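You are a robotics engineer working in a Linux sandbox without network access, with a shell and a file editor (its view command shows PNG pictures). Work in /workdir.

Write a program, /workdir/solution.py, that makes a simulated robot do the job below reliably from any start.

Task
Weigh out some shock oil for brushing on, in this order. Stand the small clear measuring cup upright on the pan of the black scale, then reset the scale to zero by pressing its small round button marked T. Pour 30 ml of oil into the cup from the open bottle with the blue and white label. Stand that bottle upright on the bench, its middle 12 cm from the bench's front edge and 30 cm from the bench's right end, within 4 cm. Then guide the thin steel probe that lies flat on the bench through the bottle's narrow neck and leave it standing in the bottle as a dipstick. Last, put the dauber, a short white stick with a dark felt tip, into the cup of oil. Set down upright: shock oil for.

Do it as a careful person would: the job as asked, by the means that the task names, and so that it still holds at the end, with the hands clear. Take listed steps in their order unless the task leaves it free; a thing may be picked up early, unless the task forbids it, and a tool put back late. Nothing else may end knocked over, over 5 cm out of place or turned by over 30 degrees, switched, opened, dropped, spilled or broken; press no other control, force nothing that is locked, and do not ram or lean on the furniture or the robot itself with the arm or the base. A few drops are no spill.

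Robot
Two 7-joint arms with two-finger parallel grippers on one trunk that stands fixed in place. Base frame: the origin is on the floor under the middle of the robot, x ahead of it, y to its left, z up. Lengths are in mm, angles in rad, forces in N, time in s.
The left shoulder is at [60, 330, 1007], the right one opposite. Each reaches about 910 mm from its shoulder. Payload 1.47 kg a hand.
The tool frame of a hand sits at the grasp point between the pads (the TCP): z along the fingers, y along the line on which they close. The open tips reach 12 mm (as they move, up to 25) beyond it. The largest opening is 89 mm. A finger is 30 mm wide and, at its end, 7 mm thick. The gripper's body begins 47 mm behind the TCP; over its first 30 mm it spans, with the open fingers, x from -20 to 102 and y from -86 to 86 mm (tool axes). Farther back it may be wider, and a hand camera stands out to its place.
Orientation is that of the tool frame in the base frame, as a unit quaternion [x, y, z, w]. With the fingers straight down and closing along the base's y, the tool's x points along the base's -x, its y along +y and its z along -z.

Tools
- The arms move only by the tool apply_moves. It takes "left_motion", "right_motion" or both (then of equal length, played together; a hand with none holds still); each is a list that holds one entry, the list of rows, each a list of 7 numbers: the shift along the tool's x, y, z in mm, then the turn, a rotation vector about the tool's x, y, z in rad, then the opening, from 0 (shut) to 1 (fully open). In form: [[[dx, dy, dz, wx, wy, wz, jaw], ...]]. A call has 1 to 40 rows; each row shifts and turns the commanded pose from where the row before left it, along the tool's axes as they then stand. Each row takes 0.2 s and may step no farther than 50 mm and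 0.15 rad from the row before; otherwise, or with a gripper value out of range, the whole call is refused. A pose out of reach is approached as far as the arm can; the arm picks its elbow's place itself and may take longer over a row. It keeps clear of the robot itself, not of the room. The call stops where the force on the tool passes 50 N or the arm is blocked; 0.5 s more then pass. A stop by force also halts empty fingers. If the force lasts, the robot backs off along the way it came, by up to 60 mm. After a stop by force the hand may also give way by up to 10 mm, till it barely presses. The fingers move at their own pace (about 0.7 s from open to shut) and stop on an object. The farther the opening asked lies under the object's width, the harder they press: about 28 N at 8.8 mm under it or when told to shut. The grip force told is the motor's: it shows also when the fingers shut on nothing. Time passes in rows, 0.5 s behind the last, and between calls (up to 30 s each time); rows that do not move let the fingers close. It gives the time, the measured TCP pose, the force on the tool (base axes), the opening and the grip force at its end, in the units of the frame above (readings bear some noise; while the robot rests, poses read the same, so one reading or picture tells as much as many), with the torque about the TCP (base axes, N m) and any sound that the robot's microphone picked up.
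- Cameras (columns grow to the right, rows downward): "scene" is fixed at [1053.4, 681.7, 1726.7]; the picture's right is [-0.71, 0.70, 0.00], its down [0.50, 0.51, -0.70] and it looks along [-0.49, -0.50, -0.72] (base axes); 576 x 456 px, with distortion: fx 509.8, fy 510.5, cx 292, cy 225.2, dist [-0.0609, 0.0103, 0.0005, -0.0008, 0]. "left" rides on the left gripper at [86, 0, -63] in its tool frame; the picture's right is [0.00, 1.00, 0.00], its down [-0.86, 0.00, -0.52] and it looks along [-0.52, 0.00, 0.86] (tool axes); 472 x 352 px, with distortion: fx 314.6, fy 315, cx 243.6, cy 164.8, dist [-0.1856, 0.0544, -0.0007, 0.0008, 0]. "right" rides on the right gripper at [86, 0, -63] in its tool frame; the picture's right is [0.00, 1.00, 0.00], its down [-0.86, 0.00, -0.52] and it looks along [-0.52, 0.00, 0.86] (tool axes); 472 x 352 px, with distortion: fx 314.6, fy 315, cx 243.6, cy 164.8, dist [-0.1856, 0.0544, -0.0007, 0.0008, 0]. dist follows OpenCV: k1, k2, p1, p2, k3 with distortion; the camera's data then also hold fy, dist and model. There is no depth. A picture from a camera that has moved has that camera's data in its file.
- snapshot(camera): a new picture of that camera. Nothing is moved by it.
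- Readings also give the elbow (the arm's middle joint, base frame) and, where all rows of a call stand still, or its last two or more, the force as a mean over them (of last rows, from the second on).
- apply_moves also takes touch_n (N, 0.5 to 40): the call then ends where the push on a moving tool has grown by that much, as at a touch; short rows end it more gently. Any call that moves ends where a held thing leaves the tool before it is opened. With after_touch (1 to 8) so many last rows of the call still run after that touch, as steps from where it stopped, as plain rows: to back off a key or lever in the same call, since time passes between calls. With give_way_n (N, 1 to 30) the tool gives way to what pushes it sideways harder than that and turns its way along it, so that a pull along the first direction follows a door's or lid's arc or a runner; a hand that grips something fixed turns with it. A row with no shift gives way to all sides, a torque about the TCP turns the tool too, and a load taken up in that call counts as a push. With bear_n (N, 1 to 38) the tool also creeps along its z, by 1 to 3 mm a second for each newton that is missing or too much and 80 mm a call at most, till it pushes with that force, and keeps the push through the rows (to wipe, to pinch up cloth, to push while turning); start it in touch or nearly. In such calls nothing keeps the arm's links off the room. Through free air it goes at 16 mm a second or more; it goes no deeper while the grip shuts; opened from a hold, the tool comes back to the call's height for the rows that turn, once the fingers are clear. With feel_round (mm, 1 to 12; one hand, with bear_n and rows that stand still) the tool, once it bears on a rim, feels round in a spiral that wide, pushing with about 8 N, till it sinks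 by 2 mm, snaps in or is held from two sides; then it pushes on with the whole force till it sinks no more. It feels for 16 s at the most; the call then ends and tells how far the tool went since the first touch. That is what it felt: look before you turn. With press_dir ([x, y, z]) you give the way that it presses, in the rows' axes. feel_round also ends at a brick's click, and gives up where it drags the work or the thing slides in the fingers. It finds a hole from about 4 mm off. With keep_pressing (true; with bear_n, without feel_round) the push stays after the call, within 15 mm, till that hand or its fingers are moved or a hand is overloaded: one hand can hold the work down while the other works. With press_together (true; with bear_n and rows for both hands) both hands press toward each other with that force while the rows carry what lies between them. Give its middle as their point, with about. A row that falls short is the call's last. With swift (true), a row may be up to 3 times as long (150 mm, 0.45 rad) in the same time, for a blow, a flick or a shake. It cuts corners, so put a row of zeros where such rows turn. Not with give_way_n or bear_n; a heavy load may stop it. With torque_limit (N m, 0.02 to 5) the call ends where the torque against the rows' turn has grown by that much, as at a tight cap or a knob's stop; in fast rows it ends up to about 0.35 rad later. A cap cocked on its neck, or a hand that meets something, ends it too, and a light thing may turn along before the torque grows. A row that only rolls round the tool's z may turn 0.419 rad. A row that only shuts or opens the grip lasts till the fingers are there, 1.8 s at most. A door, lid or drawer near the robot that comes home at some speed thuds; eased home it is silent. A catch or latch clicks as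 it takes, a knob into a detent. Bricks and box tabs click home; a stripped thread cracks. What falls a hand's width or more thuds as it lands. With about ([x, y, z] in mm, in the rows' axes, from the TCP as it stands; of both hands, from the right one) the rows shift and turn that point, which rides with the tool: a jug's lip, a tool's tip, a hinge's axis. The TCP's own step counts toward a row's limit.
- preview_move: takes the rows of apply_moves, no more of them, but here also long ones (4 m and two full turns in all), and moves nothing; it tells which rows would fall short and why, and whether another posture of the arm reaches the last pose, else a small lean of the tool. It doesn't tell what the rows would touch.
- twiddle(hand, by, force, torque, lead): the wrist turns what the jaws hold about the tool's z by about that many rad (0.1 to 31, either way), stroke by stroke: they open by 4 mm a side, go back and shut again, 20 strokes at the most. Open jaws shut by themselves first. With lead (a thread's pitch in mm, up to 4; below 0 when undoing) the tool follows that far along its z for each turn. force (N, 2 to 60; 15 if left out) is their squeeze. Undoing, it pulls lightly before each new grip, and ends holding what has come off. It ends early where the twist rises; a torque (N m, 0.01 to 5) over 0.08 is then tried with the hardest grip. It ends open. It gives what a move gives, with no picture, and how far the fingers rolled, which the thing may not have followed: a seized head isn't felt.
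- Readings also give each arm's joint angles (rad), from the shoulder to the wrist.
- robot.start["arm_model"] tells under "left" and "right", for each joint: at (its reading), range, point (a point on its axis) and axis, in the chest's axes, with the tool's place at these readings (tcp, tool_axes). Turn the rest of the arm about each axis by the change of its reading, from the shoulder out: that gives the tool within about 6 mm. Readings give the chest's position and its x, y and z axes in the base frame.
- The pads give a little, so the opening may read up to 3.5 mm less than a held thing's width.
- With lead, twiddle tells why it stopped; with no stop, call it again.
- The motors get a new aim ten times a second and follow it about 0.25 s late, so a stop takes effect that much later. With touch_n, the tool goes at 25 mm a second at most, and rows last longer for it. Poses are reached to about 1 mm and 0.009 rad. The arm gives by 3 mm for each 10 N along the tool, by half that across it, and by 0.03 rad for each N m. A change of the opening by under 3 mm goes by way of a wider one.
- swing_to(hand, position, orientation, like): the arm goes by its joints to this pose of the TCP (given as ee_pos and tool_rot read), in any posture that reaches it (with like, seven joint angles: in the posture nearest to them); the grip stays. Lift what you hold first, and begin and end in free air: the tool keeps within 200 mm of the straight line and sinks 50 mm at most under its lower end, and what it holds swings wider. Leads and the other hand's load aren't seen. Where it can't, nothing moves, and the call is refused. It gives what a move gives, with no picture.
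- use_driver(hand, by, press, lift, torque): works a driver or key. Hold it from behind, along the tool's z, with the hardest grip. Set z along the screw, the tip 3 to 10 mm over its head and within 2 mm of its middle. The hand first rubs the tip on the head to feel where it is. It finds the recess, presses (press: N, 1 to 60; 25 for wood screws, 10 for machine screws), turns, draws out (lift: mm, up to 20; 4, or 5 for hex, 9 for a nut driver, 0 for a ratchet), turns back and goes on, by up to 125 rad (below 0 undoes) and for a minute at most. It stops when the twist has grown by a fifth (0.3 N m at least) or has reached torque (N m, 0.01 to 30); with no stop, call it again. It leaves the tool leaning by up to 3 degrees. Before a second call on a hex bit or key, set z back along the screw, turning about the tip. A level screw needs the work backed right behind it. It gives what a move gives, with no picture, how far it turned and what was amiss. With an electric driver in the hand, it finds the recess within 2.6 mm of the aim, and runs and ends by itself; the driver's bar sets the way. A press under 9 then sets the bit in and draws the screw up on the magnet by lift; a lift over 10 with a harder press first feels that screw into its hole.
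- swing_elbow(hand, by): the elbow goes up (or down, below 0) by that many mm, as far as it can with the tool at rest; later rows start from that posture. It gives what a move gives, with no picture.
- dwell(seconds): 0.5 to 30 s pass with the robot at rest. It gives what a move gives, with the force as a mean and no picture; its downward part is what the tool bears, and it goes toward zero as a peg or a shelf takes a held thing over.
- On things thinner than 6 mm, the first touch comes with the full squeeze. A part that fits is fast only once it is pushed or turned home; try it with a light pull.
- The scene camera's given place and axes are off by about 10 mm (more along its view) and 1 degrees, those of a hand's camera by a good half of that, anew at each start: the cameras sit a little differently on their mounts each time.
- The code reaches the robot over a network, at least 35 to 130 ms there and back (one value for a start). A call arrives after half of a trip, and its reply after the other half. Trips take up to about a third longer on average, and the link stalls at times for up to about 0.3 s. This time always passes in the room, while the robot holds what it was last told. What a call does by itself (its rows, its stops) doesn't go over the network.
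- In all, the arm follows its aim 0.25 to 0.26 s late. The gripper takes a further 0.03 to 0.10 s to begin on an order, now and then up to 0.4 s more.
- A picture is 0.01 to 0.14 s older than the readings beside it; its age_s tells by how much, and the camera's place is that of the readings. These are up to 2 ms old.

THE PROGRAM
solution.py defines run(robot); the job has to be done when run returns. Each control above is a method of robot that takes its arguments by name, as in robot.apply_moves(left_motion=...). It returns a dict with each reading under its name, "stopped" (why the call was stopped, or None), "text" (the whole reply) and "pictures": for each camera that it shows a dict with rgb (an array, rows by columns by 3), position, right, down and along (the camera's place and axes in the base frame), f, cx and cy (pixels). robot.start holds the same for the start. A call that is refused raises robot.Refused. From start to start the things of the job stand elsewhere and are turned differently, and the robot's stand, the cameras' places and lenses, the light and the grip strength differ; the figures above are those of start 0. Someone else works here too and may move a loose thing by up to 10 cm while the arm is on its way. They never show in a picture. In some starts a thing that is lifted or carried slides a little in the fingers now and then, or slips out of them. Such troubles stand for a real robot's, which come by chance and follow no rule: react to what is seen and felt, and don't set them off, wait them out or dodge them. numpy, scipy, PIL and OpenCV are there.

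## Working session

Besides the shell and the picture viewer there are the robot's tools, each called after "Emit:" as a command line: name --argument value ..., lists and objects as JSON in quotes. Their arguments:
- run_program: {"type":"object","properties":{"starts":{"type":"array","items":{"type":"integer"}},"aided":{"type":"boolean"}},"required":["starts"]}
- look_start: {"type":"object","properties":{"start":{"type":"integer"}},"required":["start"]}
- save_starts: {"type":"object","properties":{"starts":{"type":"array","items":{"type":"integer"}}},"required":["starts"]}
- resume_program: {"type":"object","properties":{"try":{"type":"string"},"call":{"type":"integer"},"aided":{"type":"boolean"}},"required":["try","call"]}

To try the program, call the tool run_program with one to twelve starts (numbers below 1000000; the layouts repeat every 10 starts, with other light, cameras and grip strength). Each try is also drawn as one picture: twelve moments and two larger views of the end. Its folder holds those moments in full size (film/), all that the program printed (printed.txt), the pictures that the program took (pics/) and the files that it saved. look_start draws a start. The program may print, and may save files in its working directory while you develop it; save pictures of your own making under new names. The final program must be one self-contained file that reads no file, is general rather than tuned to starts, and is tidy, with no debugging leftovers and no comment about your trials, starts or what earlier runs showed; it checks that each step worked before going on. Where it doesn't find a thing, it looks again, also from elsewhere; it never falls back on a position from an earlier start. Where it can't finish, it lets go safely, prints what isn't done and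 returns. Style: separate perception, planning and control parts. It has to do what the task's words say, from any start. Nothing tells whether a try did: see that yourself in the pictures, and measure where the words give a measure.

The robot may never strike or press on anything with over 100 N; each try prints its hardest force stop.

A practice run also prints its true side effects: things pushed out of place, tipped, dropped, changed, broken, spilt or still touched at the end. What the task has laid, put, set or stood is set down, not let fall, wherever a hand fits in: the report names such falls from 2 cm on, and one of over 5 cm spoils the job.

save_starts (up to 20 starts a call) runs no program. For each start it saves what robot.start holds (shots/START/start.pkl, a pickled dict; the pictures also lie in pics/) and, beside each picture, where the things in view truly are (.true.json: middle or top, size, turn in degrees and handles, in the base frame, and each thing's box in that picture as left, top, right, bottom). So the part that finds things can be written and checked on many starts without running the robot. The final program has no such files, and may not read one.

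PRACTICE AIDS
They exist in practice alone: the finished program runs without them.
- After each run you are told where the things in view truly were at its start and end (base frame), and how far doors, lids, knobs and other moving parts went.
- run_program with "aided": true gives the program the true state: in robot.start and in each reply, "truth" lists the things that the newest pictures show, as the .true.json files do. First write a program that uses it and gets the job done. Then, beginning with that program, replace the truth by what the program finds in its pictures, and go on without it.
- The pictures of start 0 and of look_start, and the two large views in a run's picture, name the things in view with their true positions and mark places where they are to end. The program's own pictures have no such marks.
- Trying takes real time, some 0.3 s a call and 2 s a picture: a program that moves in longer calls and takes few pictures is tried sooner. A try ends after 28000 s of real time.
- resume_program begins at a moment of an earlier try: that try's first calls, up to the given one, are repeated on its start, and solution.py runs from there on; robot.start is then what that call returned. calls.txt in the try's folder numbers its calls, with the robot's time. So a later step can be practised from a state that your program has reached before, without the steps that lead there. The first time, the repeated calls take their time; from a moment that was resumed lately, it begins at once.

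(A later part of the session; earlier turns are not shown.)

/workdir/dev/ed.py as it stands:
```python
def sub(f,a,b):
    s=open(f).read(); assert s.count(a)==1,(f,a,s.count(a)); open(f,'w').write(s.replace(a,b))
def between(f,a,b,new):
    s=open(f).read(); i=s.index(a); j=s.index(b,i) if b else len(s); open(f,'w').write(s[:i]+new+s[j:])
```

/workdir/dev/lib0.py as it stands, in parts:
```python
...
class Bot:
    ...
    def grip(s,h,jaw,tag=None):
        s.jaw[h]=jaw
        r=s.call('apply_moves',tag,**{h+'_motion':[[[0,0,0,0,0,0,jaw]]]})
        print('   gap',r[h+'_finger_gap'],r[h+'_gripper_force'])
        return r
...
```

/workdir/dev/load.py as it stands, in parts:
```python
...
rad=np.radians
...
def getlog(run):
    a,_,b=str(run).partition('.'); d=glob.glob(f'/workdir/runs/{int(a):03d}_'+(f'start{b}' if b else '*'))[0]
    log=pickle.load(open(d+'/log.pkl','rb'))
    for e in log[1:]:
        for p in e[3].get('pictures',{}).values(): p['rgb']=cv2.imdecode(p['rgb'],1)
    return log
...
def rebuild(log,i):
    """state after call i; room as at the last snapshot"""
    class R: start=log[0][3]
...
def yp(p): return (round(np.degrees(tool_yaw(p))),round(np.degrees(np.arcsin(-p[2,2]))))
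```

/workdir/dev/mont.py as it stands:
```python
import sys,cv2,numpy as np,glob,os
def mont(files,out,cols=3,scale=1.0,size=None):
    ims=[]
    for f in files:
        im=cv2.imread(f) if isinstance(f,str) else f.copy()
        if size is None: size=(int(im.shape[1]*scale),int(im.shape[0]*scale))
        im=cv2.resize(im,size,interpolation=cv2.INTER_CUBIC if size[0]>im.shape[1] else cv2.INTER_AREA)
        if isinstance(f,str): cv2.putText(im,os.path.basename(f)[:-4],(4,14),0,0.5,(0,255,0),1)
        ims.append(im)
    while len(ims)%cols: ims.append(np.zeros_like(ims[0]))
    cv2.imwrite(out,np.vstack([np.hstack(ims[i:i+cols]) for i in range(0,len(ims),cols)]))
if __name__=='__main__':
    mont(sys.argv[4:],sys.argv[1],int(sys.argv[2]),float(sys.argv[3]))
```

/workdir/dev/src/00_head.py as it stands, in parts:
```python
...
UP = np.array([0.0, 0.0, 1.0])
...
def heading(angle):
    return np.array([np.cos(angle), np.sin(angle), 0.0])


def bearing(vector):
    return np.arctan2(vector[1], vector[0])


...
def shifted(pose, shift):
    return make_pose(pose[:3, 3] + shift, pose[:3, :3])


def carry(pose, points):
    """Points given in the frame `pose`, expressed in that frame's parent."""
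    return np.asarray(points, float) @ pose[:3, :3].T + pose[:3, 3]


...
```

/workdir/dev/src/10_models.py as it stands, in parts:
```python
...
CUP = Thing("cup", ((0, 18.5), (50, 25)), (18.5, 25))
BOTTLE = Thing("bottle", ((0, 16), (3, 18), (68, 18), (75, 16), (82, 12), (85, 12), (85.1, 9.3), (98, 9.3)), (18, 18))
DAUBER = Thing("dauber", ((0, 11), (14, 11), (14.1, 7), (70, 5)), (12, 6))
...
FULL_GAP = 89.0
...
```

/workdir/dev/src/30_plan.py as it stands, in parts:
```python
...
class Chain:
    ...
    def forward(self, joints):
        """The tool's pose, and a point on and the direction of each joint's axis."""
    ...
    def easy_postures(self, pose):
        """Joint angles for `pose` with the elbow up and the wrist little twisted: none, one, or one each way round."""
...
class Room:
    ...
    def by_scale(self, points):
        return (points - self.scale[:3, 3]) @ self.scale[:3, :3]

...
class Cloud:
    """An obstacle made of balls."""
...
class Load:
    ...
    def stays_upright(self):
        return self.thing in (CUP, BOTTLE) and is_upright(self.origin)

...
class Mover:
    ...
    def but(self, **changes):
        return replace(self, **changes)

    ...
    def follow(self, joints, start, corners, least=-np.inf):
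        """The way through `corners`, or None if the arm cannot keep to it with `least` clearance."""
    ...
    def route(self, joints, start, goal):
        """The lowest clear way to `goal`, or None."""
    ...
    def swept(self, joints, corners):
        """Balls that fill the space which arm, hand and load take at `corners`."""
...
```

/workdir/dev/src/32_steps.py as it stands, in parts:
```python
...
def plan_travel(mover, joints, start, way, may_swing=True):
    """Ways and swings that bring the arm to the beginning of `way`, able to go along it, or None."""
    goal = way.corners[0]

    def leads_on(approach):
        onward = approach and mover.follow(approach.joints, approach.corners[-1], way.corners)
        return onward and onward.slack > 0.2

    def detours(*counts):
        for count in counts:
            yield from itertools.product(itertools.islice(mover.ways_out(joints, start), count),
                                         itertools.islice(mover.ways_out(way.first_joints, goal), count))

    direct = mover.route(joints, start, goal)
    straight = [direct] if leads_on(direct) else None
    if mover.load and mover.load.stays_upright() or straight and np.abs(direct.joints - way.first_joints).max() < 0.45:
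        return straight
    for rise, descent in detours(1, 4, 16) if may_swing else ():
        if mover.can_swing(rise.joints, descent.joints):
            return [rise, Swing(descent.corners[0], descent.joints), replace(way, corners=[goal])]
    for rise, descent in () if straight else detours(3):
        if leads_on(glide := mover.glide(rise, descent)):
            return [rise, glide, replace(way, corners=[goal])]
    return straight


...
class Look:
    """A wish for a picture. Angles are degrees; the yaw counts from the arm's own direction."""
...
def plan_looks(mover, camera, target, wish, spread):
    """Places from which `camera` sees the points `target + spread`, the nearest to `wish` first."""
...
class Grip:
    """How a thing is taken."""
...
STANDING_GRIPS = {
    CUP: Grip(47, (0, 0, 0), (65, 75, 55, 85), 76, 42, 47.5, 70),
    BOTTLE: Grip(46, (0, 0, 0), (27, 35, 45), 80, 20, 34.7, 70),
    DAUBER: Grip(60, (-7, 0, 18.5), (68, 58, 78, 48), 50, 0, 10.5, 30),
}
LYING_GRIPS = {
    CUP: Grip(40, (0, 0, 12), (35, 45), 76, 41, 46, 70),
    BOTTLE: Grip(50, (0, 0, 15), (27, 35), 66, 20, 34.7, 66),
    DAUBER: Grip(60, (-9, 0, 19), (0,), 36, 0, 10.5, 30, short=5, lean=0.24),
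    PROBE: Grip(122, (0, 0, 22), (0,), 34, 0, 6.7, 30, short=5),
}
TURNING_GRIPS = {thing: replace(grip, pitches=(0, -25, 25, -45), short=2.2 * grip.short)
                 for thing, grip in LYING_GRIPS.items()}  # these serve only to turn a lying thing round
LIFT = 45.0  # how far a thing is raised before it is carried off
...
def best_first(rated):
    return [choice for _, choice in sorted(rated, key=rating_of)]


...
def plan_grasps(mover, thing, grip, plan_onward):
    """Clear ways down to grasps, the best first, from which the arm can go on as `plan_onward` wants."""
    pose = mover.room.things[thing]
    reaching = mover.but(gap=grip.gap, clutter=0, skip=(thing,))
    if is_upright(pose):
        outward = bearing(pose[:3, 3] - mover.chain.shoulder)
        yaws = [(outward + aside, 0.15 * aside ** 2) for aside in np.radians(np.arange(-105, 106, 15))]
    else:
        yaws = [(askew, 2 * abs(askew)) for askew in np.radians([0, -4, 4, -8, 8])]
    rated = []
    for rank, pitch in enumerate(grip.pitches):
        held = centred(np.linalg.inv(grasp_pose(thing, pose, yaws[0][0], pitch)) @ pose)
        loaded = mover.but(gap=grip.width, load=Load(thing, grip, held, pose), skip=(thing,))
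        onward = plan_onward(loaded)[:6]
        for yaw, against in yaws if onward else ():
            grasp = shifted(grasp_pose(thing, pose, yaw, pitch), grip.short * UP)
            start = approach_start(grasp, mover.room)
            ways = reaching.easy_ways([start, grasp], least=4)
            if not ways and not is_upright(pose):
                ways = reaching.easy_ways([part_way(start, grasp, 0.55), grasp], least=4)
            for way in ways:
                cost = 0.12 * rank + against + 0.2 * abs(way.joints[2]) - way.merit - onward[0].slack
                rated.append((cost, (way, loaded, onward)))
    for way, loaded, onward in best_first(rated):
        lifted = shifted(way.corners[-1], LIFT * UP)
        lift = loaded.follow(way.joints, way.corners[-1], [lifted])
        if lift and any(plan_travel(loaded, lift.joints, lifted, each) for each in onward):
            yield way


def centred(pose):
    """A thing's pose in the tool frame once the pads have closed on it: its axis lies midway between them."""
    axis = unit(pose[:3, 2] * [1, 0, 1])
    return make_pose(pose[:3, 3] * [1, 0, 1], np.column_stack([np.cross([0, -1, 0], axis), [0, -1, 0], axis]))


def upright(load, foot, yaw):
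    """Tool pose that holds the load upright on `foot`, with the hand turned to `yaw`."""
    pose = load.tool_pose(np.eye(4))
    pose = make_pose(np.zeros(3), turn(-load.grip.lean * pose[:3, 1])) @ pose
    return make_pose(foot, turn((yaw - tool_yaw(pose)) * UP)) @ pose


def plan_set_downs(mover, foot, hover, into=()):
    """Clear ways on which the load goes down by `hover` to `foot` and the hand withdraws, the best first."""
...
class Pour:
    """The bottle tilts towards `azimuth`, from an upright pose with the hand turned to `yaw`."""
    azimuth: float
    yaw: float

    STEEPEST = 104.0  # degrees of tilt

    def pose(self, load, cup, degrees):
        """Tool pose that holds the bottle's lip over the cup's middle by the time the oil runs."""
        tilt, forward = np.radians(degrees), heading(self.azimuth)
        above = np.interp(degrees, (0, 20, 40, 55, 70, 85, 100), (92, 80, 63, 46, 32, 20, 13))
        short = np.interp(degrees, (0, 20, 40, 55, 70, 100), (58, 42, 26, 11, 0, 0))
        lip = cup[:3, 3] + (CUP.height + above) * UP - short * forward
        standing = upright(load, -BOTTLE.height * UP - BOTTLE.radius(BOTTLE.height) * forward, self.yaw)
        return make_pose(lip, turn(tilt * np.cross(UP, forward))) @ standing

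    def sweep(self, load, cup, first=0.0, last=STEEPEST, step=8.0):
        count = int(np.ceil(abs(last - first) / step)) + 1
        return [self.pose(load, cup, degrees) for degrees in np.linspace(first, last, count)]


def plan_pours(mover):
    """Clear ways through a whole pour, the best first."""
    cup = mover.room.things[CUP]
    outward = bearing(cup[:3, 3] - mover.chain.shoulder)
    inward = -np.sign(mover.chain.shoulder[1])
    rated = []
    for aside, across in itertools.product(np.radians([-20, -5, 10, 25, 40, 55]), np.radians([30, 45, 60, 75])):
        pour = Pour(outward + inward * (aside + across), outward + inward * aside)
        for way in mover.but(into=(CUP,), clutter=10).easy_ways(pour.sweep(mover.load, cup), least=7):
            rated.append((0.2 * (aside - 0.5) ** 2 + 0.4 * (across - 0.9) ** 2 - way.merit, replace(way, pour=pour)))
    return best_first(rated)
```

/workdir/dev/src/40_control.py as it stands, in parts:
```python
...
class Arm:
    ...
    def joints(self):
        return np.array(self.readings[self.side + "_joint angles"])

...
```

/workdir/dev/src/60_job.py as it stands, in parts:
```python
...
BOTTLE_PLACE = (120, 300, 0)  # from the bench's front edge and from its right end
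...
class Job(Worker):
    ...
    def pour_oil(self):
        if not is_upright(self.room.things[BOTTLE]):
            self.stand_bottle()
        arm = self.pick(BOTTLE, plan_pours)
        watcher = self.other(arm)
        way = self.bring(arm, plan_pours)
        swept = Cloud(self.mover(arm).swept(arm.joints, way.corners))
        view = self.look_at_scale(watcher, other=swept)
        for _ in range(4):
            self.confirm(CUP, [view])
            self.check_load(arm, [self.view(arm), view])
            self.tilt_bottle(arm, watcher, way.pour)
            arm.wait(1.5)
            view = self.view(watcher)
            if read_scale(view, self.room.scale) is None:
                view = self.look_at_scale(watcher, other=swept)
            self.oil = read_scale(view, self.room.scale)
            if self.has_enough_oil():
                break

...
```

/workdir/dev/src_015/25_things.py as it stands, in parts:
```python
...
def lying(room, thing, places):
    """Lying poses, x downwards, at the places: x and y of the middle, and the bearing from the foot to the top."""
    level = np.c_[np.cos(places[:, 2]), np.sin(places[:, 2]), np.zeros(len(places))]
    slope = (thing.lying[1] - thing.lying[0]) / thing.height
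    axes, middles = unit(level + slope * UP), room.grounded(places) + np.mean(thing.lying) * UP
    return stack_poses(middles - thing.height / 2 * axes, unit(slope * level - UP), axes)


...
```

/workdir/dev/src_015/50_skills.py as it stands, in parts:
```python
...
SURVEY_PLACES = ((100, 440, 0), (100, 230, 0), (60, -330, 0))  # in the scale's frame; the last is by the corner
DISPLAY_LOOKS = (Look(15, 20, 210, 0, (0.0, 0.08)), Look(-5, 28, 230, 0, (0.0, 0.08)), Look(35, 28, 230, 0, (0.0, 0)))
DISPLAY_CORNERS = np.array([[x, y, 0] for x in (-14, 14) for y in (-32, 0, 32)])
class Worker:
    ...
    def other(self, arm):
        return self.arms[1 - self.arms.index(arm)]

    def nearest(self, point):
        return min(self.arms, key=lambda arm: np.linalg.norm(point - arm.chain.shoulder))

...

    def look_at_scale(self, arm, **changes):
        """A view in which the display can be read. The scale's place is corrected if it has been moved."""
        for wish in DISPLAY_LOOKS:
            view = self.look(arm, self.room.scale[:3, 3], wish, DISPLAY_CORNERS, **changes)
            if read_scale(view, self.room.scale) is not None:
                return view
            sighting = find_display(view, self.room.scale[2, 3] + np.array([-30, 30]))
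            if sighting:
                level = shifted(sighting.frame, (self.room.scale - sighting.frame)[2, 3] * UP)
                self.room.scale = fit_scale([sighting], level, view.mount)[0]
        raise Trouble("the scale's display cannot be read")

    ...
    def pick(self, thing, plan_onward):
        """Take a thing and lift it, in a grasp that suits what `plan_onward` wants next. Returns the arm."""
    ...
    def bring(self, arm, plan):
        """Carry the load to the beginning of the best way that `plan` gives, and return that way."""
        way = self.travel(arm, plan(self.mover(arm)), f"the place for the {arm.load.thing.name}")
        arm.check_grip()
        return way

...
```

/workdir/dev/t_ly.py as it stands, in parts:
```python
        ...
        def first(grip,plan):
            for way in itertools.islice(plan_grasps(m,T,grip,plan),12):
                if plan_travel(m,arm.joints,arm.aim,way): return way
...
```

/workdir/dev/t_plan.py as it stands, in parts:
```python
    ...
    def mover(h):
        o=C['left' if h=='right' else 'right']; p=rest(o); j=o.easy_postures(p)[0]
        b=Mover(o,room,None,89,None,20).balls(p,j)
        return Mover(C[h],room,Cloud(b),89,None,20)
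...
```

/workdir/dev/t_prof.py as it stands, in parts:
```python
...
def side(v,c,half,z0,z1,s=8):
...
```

```bash
cd /workdir/dev; export OMP_NUM_THREADS=1 OPENBLAS_NUM_THREADS=1; cat > t_watch3.py <<'E'
from load import *
import sys
for run in sys.argv[1:]:
    log=getlog(run)
    i=next(i for i,e in enumerate(log) if 'pour_oil/pick' in (e[1] or ''))
    w=rebuild(log,i-1); arm=w.arms[0]; watcher=w.arms[1]; watcher.opening=FULL_GAP; grip=STANDING_GRIPS[BOTTLE]; arm.opening=grip.gap
    m=w.mover(arm); t=time.time(); g=next(plan_grasps(m,BOTTLE,grip,plan_pours)); t=time.time()-t
    pose=w.room.things.pop(BOTTLE); held=centred(np.linalg.inv(g.corners[-1])@pose)
    m=m.but(gap=grip.width,load=Load(BOTTLE,grip,held,pose)); up=shifted(g.corners[-1],LIFT*UP); lift=m.follow(g.joints,g.corners[-1],[up])
    print(run,'grasp',yp(g.corners[-1]),round(t,1),'s')
    for b in plan_pours(m)[:4]:
        legs=plan_travel(m,lift.joints,up,b)
        if not legs: print('   no travel'); continue
        wm=w.mover(watcher).but(other=Cloud(m.swept(legs[-1].joints,b.corners)))
        print('  ',np.round(np.degrees([b.pour.yaw,b.pour.azimuth])),'clear',round(b.clearance,1),'slack',round(b.slack,2),'looks',[len(list(plan_looks(wm,watcher.camera,w.room.scale[:3,3],wish,DISPLAY_CORNERS))) for wish in DISPLAY_LOOKS])
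E
python t_watch3.py 30.71 30.69 30.64 & python t_watch3.py 30.70 30.68 30.66 > /tmp/o2; wait; cat /tmp/o2
```

```text
30.71 grasp (12, 27) 3.2 s
   no travel
   no travel
   no travel
   no travel
30.69 grasp (-6, 27) 3.1 s
   no travel
   no travel
   no travel
   no travel
30.64 grasp (-6, 27) 3.3 s
   no travel
   no travel
   no travel
   no travel
30.70 grasp (5, 27) 3.1 s
   no travel
   no travel
   no travel
   no travel
30.68 grasp (-18, 27) 2.8 s
   [-62. -92.] clear 12.1 slack 1.0 looks [7, 1, 5]
   [ -77. -107.] clear 12.1 slack 1.0 looks [17, 3, 18]
   [-47. -92.] clear 9.2 slack 1.0 looks [4, 0, 5]
   [ -62. -107.] clear 9.2 slack 1.0 looks [14, 4, 19]
30.66 grasp (-7, 27) 2.7 s
   [ -81. -111.] clear 12.1 slack 1.0 looks [17, 3, 20]
   [-51. -96.] clear 9.2 slack 1.0 looks [5, 0, 5]
   [ -66. -111.] clear 9.2 slack 1.0 looks [16, 5, 19]
   [ -81. -126.] clear 9.2 slack 1.0 looks [36, 19, 44]
```

```bash
cd /workdir/dev; export OMP_NUM_THREADS=1 OPENBLAS_NUM_THREADS=1; cat > t_watch4.py <<'E'
from load import *
import sys
for run in sys.argv[1:]:
    log=getlog(run)
    i=next(i for i,e in enumerate(log) if 'pour_oil/pick' in (e[1] or ''))
    j=max(i for i,e in enumerate(log) if 'pour_oil/bring' in (e[1] or '')); k=max(i for i,e in enumerate(log) if e[1]=='pour_oil/tilt_bottle' and e[0]=='apply_moves')
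    a=rebuild(log,j).arms[0]; print(run,'real: yaw',yp(a.pose),a.joints,'end',np.array(log[k][3]['left_joint angles']))
    w=rebuild(log,i-1); arm=w.arms[0]; watcher=w.arms[1]; watcher.opening=FULL_GAP; grip=STANDING_GRIPS[BOTTLE]; arm.opening=grip.gap
    m=w.mover(arm); g=next(plan_grasps(m,BOTTLE,grip,plan_pours))
    pose=w.room.things.pop(BOTTLE); held=centred(np.linalg.inv(g.corners[-1])@pose)
    m=m.but(gap=grip.width,load=Load(BOTTLE,grip,held,pose)); up=shifted(g.corners[-1],LIFT*UP); lift=m.follow(g.joints,g.corners[-1],[up])
    for b in plan_pours(m):
        d=m.route(lift.joints,up,b.corners[0]); on=d and m.follow(d.joints,d.corners[-1],b.corners)
        wm=w.mover(watcher).but(other=Cloud(m.swept(d.joints if d else b.first_joints,b.corners)))
        print('  ',np.round(np.degrees([b.pour.yaw,b.pour.azimuth])),'cl',round(b.clearance,1),'route',d and d.joints,'easy',b.first_joints,'on',on and (round(on.slack,2),on.joints),[len(list(plan_looks(wm,watcher.camera,w.room.scale[:3,3],wish,DISPLAY_CORNERS))) for wish in DISPLAY_LOOKS[::2]])
E
python t_watch4.py 30.71 & python t_watch4.py 30.70 > /tmp/o2; wait; cat /tmp/o2
```

```text
30.71 real: yaw (-34, 27) [-0.21  0.44  0.37  2.13 -0.73 -0.52  0.3 ] end [ 0.5   0.56  0.12  1.53 -1.06  1.16 -0.07]
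   [-49. -79.] cl 12.1 route [-0.35  0.62  0.42  1.78 -1.6  -0.58  0.89] easy [-0.9   0.88  1.23  2.12 -0.49 -0.13 -0.53] on None [43, 25]
   [-64. -94.] cl 12.1 route [-0.17  0.89  0.22  1.18 -2.02 -0.93  1.31] easy [-0.2   0.43  0.39  1.81  1.35  0.73 -2.02] on None [37, 18]
   [ -79. -109.] cl 12.1 route None easy [-0.12  0.61  0.23  1.52  1.15  1.06 -1.96] on None [14, 18]
   [-49. -94.] cl 9.2 route [-0.36  0.68  0.46  1.66 -1.73 -0.55  1.02] easy [-0.87  0.91  1.23  2.06 -0.4  -0.1  -0.63] on None [8, 4]
   [ -64. -109.] cl 9.2 route [-0.13  0.98  0.21  0.99 -2.08 -0.96  1.41] easy [-0.07  0.47  0.25  1.73  1.37  0.77 -2.  ] on (np.float64(0.0), array([ 1.06,  1.17, -1.11,  0.9 , -3.05, -0.8 ,  2.03])) [0, 0]
   [-34. -79.] cl 9.2 route [-0.17  0.43  0.33  2.14 -0.73 -0.53  0.31] easy [ 0.01  0.42  0.11  2.11 -0.82 -0.57  0.45] on (1.0, array([ 0.59,  0.7 ,  0.13,  1.34, -1.15,  1.42, -0.21])) [0, 0]
   [ -79. -124.] cl 9.2 route None easy [-0.11  0.67  0.25  1.44  1.11  1.05 -1.92] on None [19, 29]
   [-19. -64.] cl 9.2 route [ 0.27  0.32  0.13  2.29  0.13 -0.57 -0.12] easy [ 0.38  0.32 -0.01  2.29  0.06 -0.57 -0.03] on (1.0, array([ 1.21,  1.26, -1.27,  1.  ,  0.1 ,  1.46, -0.64])) [0, 0]
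30.70 real: yaw (-40, 27) [ 0.    0.35  0.21  2.23 -0.77 -0.59  0.37] end [ 0.6   0.48  0.14  1.64 -1.07  1.16 -0.02]
   [-55. -85.] cl 12.1 route [-0.05  0.51  0.13  1.91 -1.44 -0.73  0.82] easy [-0.89  0.86  1.26  2.21 -0.58 -0.16 -0.45] on None [32, 25]
   [ -70. -100.] cl 12.1 route [ 0.    0.78  0.05  1.39 -1.82 -0.99  1.14] easy [-0.84  0.81  1.31  2.    0.59  0.29 -1.65] on None [33, 20]
   [ -85. -115.] cl 12.1 route [ 2.32 -1.35 -1.64  1.71 -0.44  0.69 -1.11] easy [-0.02  0.53  0.2   1.64  1.19  1.07 -2.01] on None [26, 28]
   [ -55. -100.] cl 9.2 route [-0.08  0.57  0.17  1.81 -1.51 -0.71  0.88] easy [-0.86  0.89  1.26  2.15 -0.49 -0.13 -0.55] on (np.float64(-0.05), array([ 0.99,  1.33, -1.14,  0.47, -3.05, -1.22,  2.24])) [0, 0]
   [ -70. -115.] cl 9.2 route [ 0.01  0.85  0.06  1.25 -1.87 -0.99  1.22] easy [-0.14  0.42  0.42  1.84  1.35  0.73 -2.03] on (np.float64(0.0), array([ 1.3 ,  1.11, -1.17,  1.15, -3.05, -0.7 ,  2.02])) [2, 2]
   [-40. -85.] cl 9.2 route [ 0.06  0.36  0.14  2.22 -0.79 -0.61  0.4 ] easy [ 0.11  0.36  0.09  2.21 -0.8  -0.62  0.43] on (1.0, array([ 0.57,  0.62,  0.29,  1.47, -1.22,  1.46, -0.14])) [3, 1]
   [ -85. -130.] cl 9.2 route [ 2.38 -1.38 -1.63  1.62 -0.47  0.72 -1.09] easy [-0.02  0.59  0.22  1.56  1.16  1.06 -1.98] on (np.float64(0.12), array([ 3.01, -0.46, -2.35,  1.9 , -1.83,  0.75, -0.27])) [34, 41]
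   [-25. -70.] cl 9.2 route [ 0.41  0.26  0.07  2.39  0.08 -0.61 -0.06] easy [ 0.47  0.26 -0.01  2.39  0.05 -0.6  -0.03] on None [0, 0]
```

```bash
cd /workdir/dev; export OMP_NUM_THREADS=1 OPENBLAS_NUM_THREADS=1; cat > t_map.py <<'E'
from load import *
import sys
ST=float(sys.argv[1])
for run in sys.argv[2:]:
    log=getlog(run)
    i=next(i for i,e in enumerate(log) if 'pour_oil/bring' in (e[1] or ''))
    w=rebuild(log,i-1); arm=w.arms[0]; watcher=w.arms[1]; watcher.opening=FULL_GAP; m=w.mover(arm); cup=w.room.things[CUP]
    outward=bearing(cup[:3,3]-m.chain.shoulder); pm=m.but(into=(CUP,),clutter=10)
    print(run,np.round(cup[:3,3]),'outward',round(np.degrees(outward)),'steepest',ST,' cells: clearance/slack/max|j4|/looks')
    for aside in (-20,-12,-5,2,10,18,25,33):
        row=[]
        for across in (22,30,38,45,52,60,75):
            p=Pour(outward-rad(aside+across),outward-rad(aside)); sw=p.sweep(m.load,cup,0,ST)
            d=m.route(arm.joints,arm.aim,sw[0]); on=d and pm.follow(d.joints,sw[0],sw)
            if not on: row.append('       -       '); continue
            wm=w.mover(watcher).but(other=Cloud(m.swept(d.joints,sw)))
            n=len(list(plan_looks(wm,watcher.camera,w.room.scale[:3,3],DISPLAY_LOOKS[0],DISPLAY_CORNERS)))
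            row.append('%3d/%4.1f/%3.1f/%2d'%(on.clearance,on.slack,max(abs(d.joints[4]),abs(on.joints[4])),n))
        print('%4d'%aside,' | '.join(row))
E
python t_map.py 98 30.71 30.66 & python t_map.py 98 30.70 30.68 > /tmp/o2; wait; cat /tmp/o2
```

```text
30.71 [688.  50. 878.] outward -24 steepest 98.0  cells: clearance/slack/max|j4|/looks
 -20        -        |        -        |        -        |        -        |        -        |        -        |        -       
 -12        -        |        -        |        -        |        -        |        -        |        -        |   2/ 1.0/1.8/ 0
  -5        -        |        -        |  11/ 0.4/0.2/ 0 |   9/ 1.0/0.1/ 0 |   8/ 1.0/0.2/ 0 |   6/ 1.0/0.3/ 0 |   3/ 1.0/0.8/ 0
   2        -        |        -        |  11/ 1.0/0.3/ 0 |   9/ 1.0/0.3/ 0 |   8/ 1.0/0.3/ 0 |   6/ 1.0/0.3/ 0 |   3/ 1.0/0.7/ 0
  10        -        |  12/ 0.4/1.1/ 8 |  11/ 1.0/1.1/ 4 |   9/ 1.0/1.1/ 4 |   8/ 1.0/1.0/ 3 |   6/ 1.0/0.7/ 3 |   3/ 1.0/0.7/ 6
  18        -        |        -        |        -        |        -        |   8/ 1.0/1.6/ 7 |   6/ 1.0/1.7/ 8 |   3/ 1.0/1.3/20
  25        -        |        -        |        -        |        -        |   8/ 0.0/3.0/ 0 |   6/ 1.0/2.7/ 2 |        -       
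  33        -        |        -        |        -        |   9/ 0.0/3.1/ 0 |   8/ 0.0/3.1/ 2 |   6/ 1.0/2.6/ 9 |   3/ 0.6/2.8/49
30.66 [739.  -1. 878.] outward -26 steepest 98.0  cells: clearance/slack/max|j4|/looks
 -20        -        |        -        |        -        |        -        |        -        |        -        |        -       
 -12        -        |        -        |        -        |        -        |        -        |        -        |        -       
  -5        -        |        -        |        -        |        -        |        -        |        -        |        -       
   2        -        |        -        |        -        |        -        |        -        |        -        |   3/ 0.9/1.5/ 0
  10        -        |        -        |        -        |   9/ 1.0/0.6/ 2 |   7/ 1.0/0.6/ 3 |   6/ 1.0/0.6/ 3 |   3/ 1.0/1.5/ 3
  18        -        |        -        |  10/ 0.5/0.5/ 2 |   9/ 1.0/0.5/ 3 |   7/ 1.0/0.5/ 5 |   6/ 1.0/0.5/10 |   3/ 1.0/0.9/11
  25        -        |        -        |  10/ 1.0/0.6/ 5 |   9/ 1.0/0.6/ 6 |   7/ 1.0/0.5/11 |   6/ 1.0/0.5/17 |   3/ 1.0/0.6/19
  33        -        |  11/ 0.3/0.7/ 5 |  10/ 1.0/0.8/11 |   9/ 1.0/0.8/13 |   7/ 1.0/0.6/20 |   6/ 1.0/0.4/26 |   3/ 1.0/0.4/27
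30.70 [634.   1. 878.] outward -30 steepest 98.0  cells: clearance/slack/max|j4|/looks
 -20        -        |        -        |        -        |        -        |        -        |        -        |   2/ 0.7/1.7/ 0
 -12        -        |        -        |        -        |        -        |        -        |        -        |   2/ 1.0/1.7/ 0
  -5        -        |        -        |        -        |        -        |   7/ 1.0/0.3/ 0 |   5/ 1.0/0.4/ 0 |   2/ 1.0/1.8/ 0
   2        -        |  11/ 0.5/0.3/ 5 |  10/ 1.0/0.3/ 1 |   8/ 1.0/0.3/ 2 |   7/ 1.0/0.3/ 3 |   5/ 1.0/0.4/ 2 |   2/ 1.0/1.0/ 3
  10        -        |  11/ 0.9/1.2/15 |  10/ 1.0/1.2/ 6 |   8/ 1.0/1.2/ 5 |   7/ 1.0/1.0/ 5 |   5/ 1.0/0.8/ 5 |   2/ 1.0/0.8/11
  18        -        |        -        |        -        |        -        |   7/ 0.5/2.9/ 0 |   5/ 1.0/1.5/15 |   2/ 1.0/1.3/27
  25        -        |        -        |        -        |   8/ 0.0/3.1/ 0 |   7/ 0.3/3.0/ 0 |   5/ 1.0/2.3/ 8 |   2/ 1.0/1.7/37
  33        -        |        -        |        -        |   8/ 0.0/3.1/ 1 |   7/ 0.2/3.0/ 2 |   5/ 1.0/2.2/25 |        -       
30.68 [734.  52. 878.] outward -22 steepest 98.0  cells: clearance/slack/max|j4|/looks
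 -20        -        |        -        |        -        |        -        |        -        |   6/ 0.9/0.8/ 0 |   3/ 1.0/1.1/ 0
 -12        -        |        -        |        -        |        -        |        -        |   6/ 1.0/0.9/ 0 |   3/ 1.0/1.2/ 0
  -5        -        |        -        |        -        |        -        |        -        |        -        |   3/ 0.7/2.3/ 0
   2        -        |        -        |        -        |        -        |        -        |        -        |   3/ 0.8/2.1/ 0
  10        -        |        -        |        -        |        -        |        -        |        -        |   3/ 1.0/1.3/ 6
  18        -        |        -        |        -        |        -        |        -        |   6/ 0.7/2.0/ 0 |   3/ 0.9/1.0/15
  25        -        |        -        |        -        |        -        |        -        |   6/ 1.0/1.9/ 5 |   3/ 0.8/1.1/31
  33        -        |        -        |        -        |        -        |   7/ 0.6/1.9/ 5 |        -        |        -       
```

```bash
cd /workdir/dev; export OMP_NUM_THREADS=1 OPENBLAS_NUM_THREADS=1; python - <<'E'
from ed import *
f='src/32_steps.py'
sub(f,'BOTTLE: Grip(46, (0, 0, 0), (27, 35, 45)','BOTTLE: Grip(39, (0, 0, 0), (27, 35, 45)')
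sub(f,'STEEPEST = 104.0','STEEPEST = 98.0')
sub(f,'(92, 80, 63, 46, 32, 20, 13))','(92, 80, 63, 45, 29, 19, 13))')
sub(f,'(58, 42, 26, 11, 0, 0))','(58, 42, 25, 10, 1, 0))')
between(f,'def plan_pours(mover):',None,'''def plan_pours(mover, plan_watching):
    """Clear ways through a whole pour, the best first.

    Each is begun by turning the hand from straight ahead, and leaves `plan_watching` places for the other hand.
    """
    cup, pouring = mover.room.things[CUP], mover.but(into=(CUP,), clutter=10)
    outward = bearing(cup[:3, 3] - mover.chain.shoulder)
    inward = -np.sign(mover.chain.shoulder[1])
    ahead = upright(mover.load, cup[:3, 3] + 60 * (UP - heading(outward)), outward)
    rated = []
    for joints, aside, across in itertools.product(mover.chain.easy_postures(ahead), np.radians(np.arange(-6, 51, 8)),
                                                   np.radians([35, 45, 55, 65, 75])):
        pour = Pour(outward + inward * (aside + across), outward + inward * aside)
        sweep = pour.sweep(mover.load, cup)
        onset = pouring.follow(joints, ahead, sweep[:1])
        way = onset and pouring.follow(onset.joints, sweep[0], sweep, least=7)
        if way and way.slack > 0.25:
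            looks = list(itertools.islice(plan_watching(Cloud(mover.swept(way.first_joints, sweep))), 5))
            twist = max(abs(way.first_joints[4]), abs(way.joints[4]))  # of the forearm
            if looks:
                rated.append((0.15 * twist ** 2 - 0.1 * len(looks) - way.merit, replace(way, pour=pour)))
    return best_first(rated)
''')
sub(f,'onward = plan_onward(loaded)[:6]','onward = plan_onward(loaded)[:8]')
f='src/50_skills.py'
sub(f,'Look(-5, 28, 230, 0, (0.0, 0.08)), Look(35, 28, 230, 0, (0.0, 0)))','Look(35, 28, 230, 0, (0.0, 0)), Look(-5, 28, 230, 0, (0.0, 0.08)))')
sub(f,'''    def look_at_scale(self, arm, **changes):''','''    def plan_watching(self, arm, swept):
        """Places from which `arm` sees the scale's display while the other arm moves through the `swept` space."""
        mover = self.mover(arm).but(other=swept, gap=FULL_GAP)
        return plan_looks(mover, arm.camera, self.room.scale[:3, 3], DISPLAY_LOOKS[0], DISPLAY_CORNERS)

    def look_at_scale(self, arm, **changes):''')
sub('src/60_job.py','''        arm = self.pick(BOTTLE, plan_pours)
        watcher = self.other(arm)
        way = self.bring(arm, plan_pours)
''','''        watcher = self.other(self.nearest(self.room.things[BOTTLE][:3, 3]))
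        plan = functools.partial(plan_pours, plan_watching=functools.partial(self.plan_watching, watcher))
        arm = self.pick(BOTTLE, plan)
        way = self.bring(arm, plan)
''')
E
cat > t_chain.py <<'E'
# the whole planning chain of the pour and of the bottle's set-down, on the logged layouts and on disturbed ones
from load import *
import sys
seed,N=int(sys.argv[1]),int(sys.argv[2]); rng=np.random.default_rng(seed)
for run in sys.argv[3:]:
  log=getlog(run); i=next(i for i,e in enumerate(log) if 'pour_oil/pick' in (e[1] or ''))
  for n in range(N):
    w=rebuild(log,i-1); arm=w.arms[0]; watcher=w.arms[1]; grip=STANDING_GRIPS[BOTTLE]; arm.opening=grip.gap; slide=0; R=w.room
    if seed:
        d=np.array([*rng.uniform(-20,20,2),0]); R.scale=shifted(R.scale,d); R.bench=shifted(R.bench,d); R.things={t:shifted(p,d) for t,p in R.things.items()}
        while True:
            q=shifted(R.things[BOTTLE],rng.uniform(0,100)*heading(rng.uniform(0,7))); l=R.by_scale(q[:3,3])
            if l[1]>115 and -20<l[0]<250 and np.linalg.norm((q-R.things[DAUBER])[:2,3])>70: break
        R.things[BOTTLE]=q; slide=rng.uniform(-2,8)
    plan=functools.partial(plan_pours,plan_watching=functools.partial(w.plan_watching,watcher))
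    m=w.mover(arm); t=time.time(); g=next(plan_grasps(m,BOTTLE,grip,plan),None); t=time.time()-t
    print(run,np.round(R.things[CUP][:2,3]),np.round(R.things[BOTTLE][:2,3]),'slide %.0f'%slide,end=' ')
    if not g: print('NO GRASP'); continue
    pose=R.things.pop(BOTTLE); held=centred(np.linalg.inv(shifted(g.corners[-1],slide*UP))@pose)
    m=m.but(gap=grip.width,load=Load(BOTTLE,grip,held,pose)); up=shifted(g.corners[-1],LIFT*UP); lift=m.follow(g.joints,g.corners[-1],[up])
    ways=plan(m); ok=[(k,b,l) for k,b in enumerate(ways[:12]) if (l:=plan_travel(m,lift.joints,up,b))]
    print('grasp',yp(g.corners[-1]),'cl %.0f %.0fs'%(g.clearance,t),'pours',len(ways),'ok',len(ok),end=' ')
    if not ok: print('NO POUR'); continue
    k,b,legs=ok[0]; J=legs[-1].joints; L=list(w.plan_watching(watcher,Cloud(m.swept(J,b.corners))))
    on=m.but(into=(CUP,),clutter=10).follow(J,b.corners[0],b.corners+b.corners[::-1])
    sd=[1 for x in plan_set_downs(m,carry(R.bench,BOTTLE_PLACE),45)[:12] if on and plan_travel(m,on.joints,b.corners[0],x)]
    print('#%d'%k,np.round(np.degrees([b.pour.yaw,b.pour.azimuth])),'cl %.0f'%b.clearance,'slack',on and round(on.slack,2),'looks',len(L),'setdowns',len(sd),flush=True)
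E
python t_chain.py 0 1 30.70 30.71 30.62 30.63 30.64 > /tmp/o1 & python t_chain.py 0 1 30.65 30.66 30.67 30.68 30.69 > /tmp/o2; wait; cat /tmp/o1 /tmp/o2; awk 'length>120 {print FILENAME": "FNR}' src/*.py
```

```text
30.70 [634.   1.] [580. 237.] slide 0 grasp (-25, 27) cl 19 7s pours 23 ok 12 #0 [-40. -95.] cl 13 slack 1.0 looks 8 setdowns 6
30.71 [687.  50.] [646. 298.] slide 0 grasp (12, 27) cl 19 12s pours 14 ok 12 #0 [-34. -69.] cl 15 slack 1.0 looks 7 setdowns 6
30.62 [687.  -1.] [783. 187.] slide 0 grasp (-11, 27) cl 19 10s pours 9 ok 9 #0 [ -38. -103.] cl 11 slack 1.0 looks 11 setdowns 8
30.63 [639.  -4.] [632. 245.] slide 0 grasp (67, 27) cl 19 9s pours 21 ok 2 #6 [ -32. -107.] cl 9 slack 0.27 looks 7 setdowns 4
30.64 [686.  53.] [677. 270.] slide 0 grasp (-6, 27) cl 19 13s pours 16 ok 12 #0 [-34. -69.] cl 15 slack 1.0 looks 7 setdowns 6
30.65 [685.  47.] [783. 237.] slide 0 grasp (-7, 27) cl 19 12s pours 13 ok 12 #0 [-34. -69.] cl 15 slack 1.0 looks 7 setdowns 8
30.66 [738.  -1.] [809. 238.] slide 0 grasp (-7, 27) cl 19 11s pours 32 ok 12 #0 [ -36. -101.] cl 11 slack 1.0 looks 8 setdowns 7
30.67 [690.  -2.] [696. 201.] slide 0 grasp (-41, 27) cl 19 10s pours 9 ok 2 #0 [ -38. -103.] cl 11 slack 0.31 looks 0 setdowns 8
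30.68 [736.  53.] [821. 292.] slide 0 grasp (-18, 27) cl 17 11s pours 13 ok 11 #0 [-32. -97.] cl 11 slack 1.0 looks 5 setdowns 8
30.69 [684.  50.] [676. 268.] slide 0 grasp (-6, 27) cl 19 13s pours 16 ok 12 #0 [-34. -69.] cl 15 slack 1.0 looks 7 setdowns 6
```

```bash
cd /workdir/dev; export OMP_NUM_THREADS=1 OPENBLAS_NUM_THREADS=1; cat > t_chain2.py <<'E'
from load import *
import sys
for run in sys.argv[1:]:
    log=getlog(run); i=next(i for i,e in enumerate(log) if 'pour_oil/pick' in (e[1] or ''))
    j=max(i for i,e in enumerate(log) if 'pour_oil/bring' in (e[1] or '')); j0=min(i for i,e in enumerate(log) if 'pour_oil/bring' in (e[1] or ''))
    a=rebuild(log,j).arms[0]; a0=rebuild(log,j0-1).arms[0]; print(run,'real: lift',yp(a0.pose),a0.joints,'at pour',yp(a.pose),a.joints)
    w=rebuild(log,i-1); arm=w.arms[0]; watcher=w.arms[1]; grip=STANDING_GRIPS[BOTTLE]; arm.opening=grip.gap; R=w.room
    plan=functools.partial(plan_pours,plan_watching=functools.partial(w.plan_watching,watcher))
    m0=w.mover(arm); G=list(itertools.islice(plan_grasps(m0,BOTTLE,grip,plan),8)); pose=R.things.pop(BOTTLE); cache={}
    for g in G:
        held=centred(np.linalg.inv(g.corners[-1])@pose)
        m=m0.but(gap=grip.width,load=Load(BOTTLE,grip,held,pose)); up=shifted(g.corners[-1],LIFT*UP); lift=m.follow(g.joints,g.corners[-1],[up])
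        key=yp(up)[1]
        if key not in cache: cache[key]=plan(m)
        ok=[(k,b,l) for k,b in enumerate(cache[key][:12]) if (l:=plan_travel(m,lift.joints,up,b))]
        k,b,legs=ok[0]; J=legs[-1].joints
        print('  grasp',yp(up),'cl %.0f'%g.clearance,lift.joints,'ok',len(ok),'arrive',J,'plan',b.first_joints,'looks',len(list(w.plan_watching(watcher,Cloud(m.swept(J,b.corners))))))
E
python t_chain2.py 30.63 > /tmp/o1 & python t_chain2.py 30.67 > /tmp/o2; wait; cat /tmp/o1 /tmp/o2
```

```text
30.63 real: lift (-98, 27) [-0.36  0.66  0.2   1.45  0.89  1.56 -2.16] at pour (-55, 29) [-0.04  0.24  0.41  2.04  1.68  0.46 -2.1 ]
  grasp (67, 27) cl 19 [ 0.67  0.48 -0.19  1.76 -1.07  1.3   2.18] ok 2 arrive [-0.45  0.52  0.89  1.82 -2.89  0.1   2.46] plan [ 0.24  0.4   0.07  2.18 -0.42 -0.56  0.22] looks 7
  grasp (52, 27) cl 16 [ 0.61  0.32 -0.15  1.99 -1.29  1.08  2.19] ok 2 arrive [-0.44  0.51  0.89  1.82 -2.9   0.1   2.47] plan [ 0.24  0.4   0.07  2.18 -0.42 -0.56  0.22] looks 7
  grasp (82, 27) cl 19 [ 0.66  0.66 -0.21  1.46 -0.88  1.54  2.17] ok 3 arrive [-0.45  0.52  0.9   1.83 -2.88  0.1   2.45] plan [ 0.24  0.4   0.07  2.18 -0.42 -0.56  0.22] looks 7
  grasp (82, 35) cl 18 [ 0.61  0.6  -0.18  1.49 -0.81  1.47  2.13] ok 1 arrive [-0.26  0.59  0.67  1.57 -2.79 -0.24  2.29] plan [-0.39  0.52  0.7   2.01 -0.89 -0.2   0.35] looks 1
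  grasp (-98, 35) cl 18 [-0.31  0.6   0.18  1.49  0.81  1.47 -2.13] ok 6 arrive [ 0.1   0.23  0.43  2.02  1.9   0.09 -2.08] plan [-0.26  0.35  0.52  2.17 -0.97 -0.33  0.52] looks 0
30.67 real: lift (-42, 27) [ 0.08  0.31  0.02  1.98  1.81  0.57 -2.18] at pour (-68, 27) [ 0.14  0.48  0.07  1.7   1.42  0.82 -1.99]
  grasp (-41, 27) cl 19 [ 0.04  0.32  0.06  1.99  1.84  0.56 -2.22] ok 2 arrive [ 0.27  0.43  0.15  1.76  2.12  0.22 -2.3 ] plan [-0.1   0.57  0.35  1.93 -0.79 -0.45  0.35] looks 0
  grasp (-26, 27) cl 17 [-0.08  0.46  0.06  2.13 -0.74 -0.63  0.38] ok 9 arrive [-0.    0.56  0.22  1.9  -0.87 -0.48  0.47] plan [-0.1   0.57  0.35  1.93 -0.79 -0.45  0.35] looks 11
  grasp (-56, 27) cl 19 [-0.13  0.4   0.14  1.89  1.5   0.8  -2.13] ok 1 arrive [ 0.18  0.44  0.26  1.75  2.13  0.19 -2.34] plan [-0.1   0.57  0.35  1.93 -0.79 -0.45  0.35] looks 0
  grasp (-41, 35) cl 18 [ 0.06  0.32  0.07  1.96  1.56  0.46 -1.94] ok 12 arrive [ 0.17  0.45  0.12  1.74  1.28  0.62 -1.79] plan [-0.77  1.15  1.35  1.79 -0.79  0.36 -0.47] looks 3
  grasp (-56, 35) cl 18 [-0.09  0.38  0.13  1.87  1.3   0.72 -1.93] ok 12 arrive [ 0.09  0.45  0.21  1.74  1.24  0.59 -1.78] plan [-0.77  1.15  1.35  1.79 -0.79  0.36 -0.47] looks 3
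  grasp (-26, 35) cl 14 [ 0.22  0.31  0.02  1.94  1.91  0.18 -2.05] ok 12 arrive [ 0.21  0.45  0.06  1.73  1.3   0.64 -1.8 ] plan [-0.77  1.15  1.35  1.79 -0.79  0.36 -0.47] looks 3
  grasp (-71, 35) cl 18 [-0.19  0.5   0.18  1.69  1.08  0.98 -1.95] ok 12 arrive [ 0.04  0.46  0.27  1.74  1.21  0.57 -1.77] plan [-0.77  1.15  1.35  1.79 -0.79  0.36 -0.47] looks 3
  grasp (-41, 45) cl 17 [ 0.06  0.32  0.11  1.93  1.09  0.41 -1.5 ] ok 12 arrive [ 0.14  0.76  0.15  1.18  0.74  0.96 -1.49] plan [-0.25  0.91  0.83  1.22  0.11  0.83 -1.2 ] looks 23
```

```bash
cd /workdir/dev; export OMP_NUM_THREADS=1 OPENBLAS_NUM_THREADS=1; python - <<'E'
from ed import *
f='src/32_steps.py'
between(f,'def plan_pours(mover, plan_watching):',None,'''def plan_pours(mover, plan_watching, joints):
    """Clear ways through a whole pour for an arm that comes from `joints`, the best first.

    Each leaves the other hand places, as `plan_watching` finds them, from which it can read the scale.
    """
    cup, pouring = mover.room.things[CUP], mover.but(into=(CUP,), clutter=10)
    outward = bearing(cup[:3, 3] - mover.chain.shoulder)
    inward = -np.sign(mover.chain.shoulder[1])
    rated = []
    for aside, across in itertools.product(np.radians(np.arange(-6, 59, 8)), np.radians(np.arange(35, 76, 10))):
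        pour = Pour(outward + inward * (aside + across), outward + inward * aside)
        sweep = pour.sweep(mover.load, cup)
        onset = pouring.follow(joints, mover.chain.forward(joints)[0], sweep[:1])
        way = onset and pouring.follow(onset.joints, sweep[0], sweep, least=7)
        if way and min(onset.slack, way.slack) > 0.25:
            looks = list(itertools.islice(plan_watching(Cloud(mover.swept(onset.joints, sweep))), 5))
            twist = max(abs(onset.joints[4]), abs(way.joints[4]))  # of the forearm
            if looks:
                rated.append((0.15 * twist ** 2 - 0.1 * len(looks) - way.merit, replace(way, pour=pour)))
    return best_first(rated)


def plan_likely_pours(mover, plan_watching):
    """The best few pours for a hand that comes from straight ahead, and for one that comes from its own side."""
    cup = mover.room.things[CUP][:3, 3]
    yaws = bearing(cup - mover.chain.shoulder) - np.sign(mover.chain.shoulder[1]) * np.radians([0, 70])
    poses = [upright(mover.load, cup + 60 * (UP - heading(yaw)), yaw) for yaw in yaws]
    return [way for pose in poses for joints in mover.chain.easy_postures(pose)[:1]
            for way in plan_pours(mover, plan_watching, joints)[:4]]
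''')
sub(f,'''    if mover.load and mover.load.stays_upright() or straight and np.abs(direct.joints - way.first_joints).max() < 0.45:
        return straight
''','''    if straight and np.abs(direct.joints - way.first_joints).max() < 0.45:
        return straight
    if mover.load and mover.load.stays_upright():
        return None if way.pour else straight  # a pour is sure to be clear only in its own posture
''')
sub('src/60_job.py','''        plan = functools.partial(plan_pours, plan_watching=functools.partial(self.plan_watching, watcher))
        arm = self.pick(BOTTLE, plan)
        way = self.bring(arm, plan)
''','''        watching = functools.partial(self.plan_watching, watcher)
        arm = self.pick(BOTTLE, lambda mover: plan_likely_pours(mover, watching))
        way = self.bring(arm, lambda mover: plan_pours(mover, watching, arm.joints))
''')
sub('t_chain.py','plan=functools.partial(plan_pours,plan_watching=functools.partial(w.plan_watching,watcher))','wt=functools.partial(w.plan_watching,watcher); plan=lambda m:plan_likely_pours(m,wt)')
sub('t_chain.py','ways=plan(m);','ways=plan_pours(m,wt,lift.joints);')
sub('t_chain.py',"'setdowns',len(sd),","'setdowns',len(sd),J[[2,4,5]],")
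E
python t_chain.py 0 1 30.70 30.71 30.62 30.63 30.64 > /tmp/o1 & python t_chain.py 0 1 30.65 30.66 30.67 30.68 30.69 > /tmp/o2; wait; cat /tmp/o1 /tmp/o2; awk 'length>120 {print FILENAME": "FNR}' src/*.py
```

```text
30.70 [634.   1.] [580. 237.] slide 0 grasp (-25, 27) cl 19 19s pours 21 ok 12 #0 [-40. -95.] cl 13 slack 1.0 looks 8 setdowns 6 [ 0.24 -0.75 -0.58]
30.71 [687.  50.] [646. 298.] slide 0 grasp (12, 27) cl 19 25s pours 15 ok 12 #0 [-34. -69.] cl 15 slack 1.0 looks 7 setdowns 6 [ 0.29 -0.68 -0.56]
30.62 [687.  -1.] [783. 187.] slide 0 grasp (-11, 27) cl 19 25s pours 37 ok 12 #0 [-38. -93.] cl 13 slack 1.0 looks 8 setdowns 8 [ 0.48 -0.64 -0.45]
30.63 [639.  -4.] [632. 245.] slide 0 grasp (-98, 27) cl 19 28s pours 18 ok 12 #0 [ -88. -123.] cl 15 slack 1.0 looks 37 setdowns 6 [0.31 1.08 1.08]
30.64 [686.  53.] [677. 270.] slide 0 grasp (-6, 27) cl 19 29s pours 18 ok 12 #0 [-34. -69.] cl 15 slack 1.0 looks 7 setdowns 6 [ 0.27 -0.68 -0.57]
30.65 [685.  47.] [783. 237.] slide 0 grasp (-7, 27) cl 19 25s pours 36 ok 12 #0 [-34. -69.] cl 15 slack 1.0 looks 7 setdowns 8 [ 0.39 -0.62 -0.55]
30.66 [738.  -1.] [809. 238.] slide 0 grasp (-7, 27) cl 19 21s pours 33 ok 12 #0 [ -36. -101.] cl 11 slack 1.0 looks 8 setdowns 7 [ 0.57 -0.57 -0.31]
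30.67 [690.  -2.] [696. 201.] slide 0 grasp (-41, 27) cl 19 26s pours 20 ok 12 #0 [ -86. -121.] cl 15 slack 1.0 looks 28 setdowns 8 [0.08 1.16 1.17]
30.68 [736.  53.] [821. 292.] slide 0 grasp (-18, 27) cl 17 27s pours 11 ok 11 #0 [-32. -97.] cl 11 slack 1.0 looks 5 setdowns 8 [ 0.16 -0.97 -0.46]
30.69 [684.  50.] [676. 268.] slide 0 grasp (-6, 27) cl 19 28s pours 18 ok 12 #0 [-34. -69.] cl 15 slack 1.0 looks 7 setdowns 6 [ 0.26 -0.69 -0.57]
```

```bash
cd /workdir/dev; export OMP_NUM_THREADS=1 OPENBLAS_NUM_THREADS=1; (nohup python t_chain.py 1 3 30.70 30.71 30.62 30.63 30.64 30.65 30.66 30.67 30.68 30.69 > /tmp/chain1 2>&1 &); sleep 3; cat > t_cov.py <<'E'
from load import *
import sys
def state(run):
    log=getlog(run); i=next(i for i,e in enumerate(log) if 'put_dauber_in_cup/pick' in (e[1] or '') and e[0]=='snapshot')
    i0=next(i for i,e in enumerate(log) if 'put_dauber_in_cup/pick' in (e[1] or ''))
    w=rebuild(log,i0-1); w.room.things=rebuild(log,i).room.things; return w
def how(w,place):
    R=w.room; R.things[DAUBER]=lying(R,DAUBER,np.array([place]))[0]; arm=w.nearest(R.things[DAUBER][:3,3])
    plan=functools.partial(plan_set_downs,foot=R.things[CUP][:3,3]+2*UP,hover=70,into=(CUP,))
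    if any(plan_grasps(w.mover(arm),DAUBER,LYING_GRIPS[DAUBER],plan)): return 'D'
    return 't' if any(plan_grasps(w.mover(arm),DAUBER,TURNING_GRIPS[DAUBER],plan_lay_downs)) else '.'
if __name__=='__main__':
    w=state('30.66'); t=time.time()
    for xy in ((795,114),(795,200),(720,120)):
        print(xy,' '.join(how(w,[*xy,rad(b)]) for b in range(0,360,30)),round(time.time()-t),flush=True)
E
python t_cov.py; python - <<'E'
import cv2
im=cv2.imread('/workdir/runs/032_start8076/film.png'); cv2.imwrite('/workdir/tmp/z.png',cv2.resize(im[490:570,1080:1180],None,fx=7,fy=7,interpolation=cv2.INTER_CUBIC))
E
```

```text
(795, 114) . t . . . . . . . . . . 27
(795, 200) t t t . . D D . . . t t 51
(720, 120) t t t D D D D . . . . . 72
```

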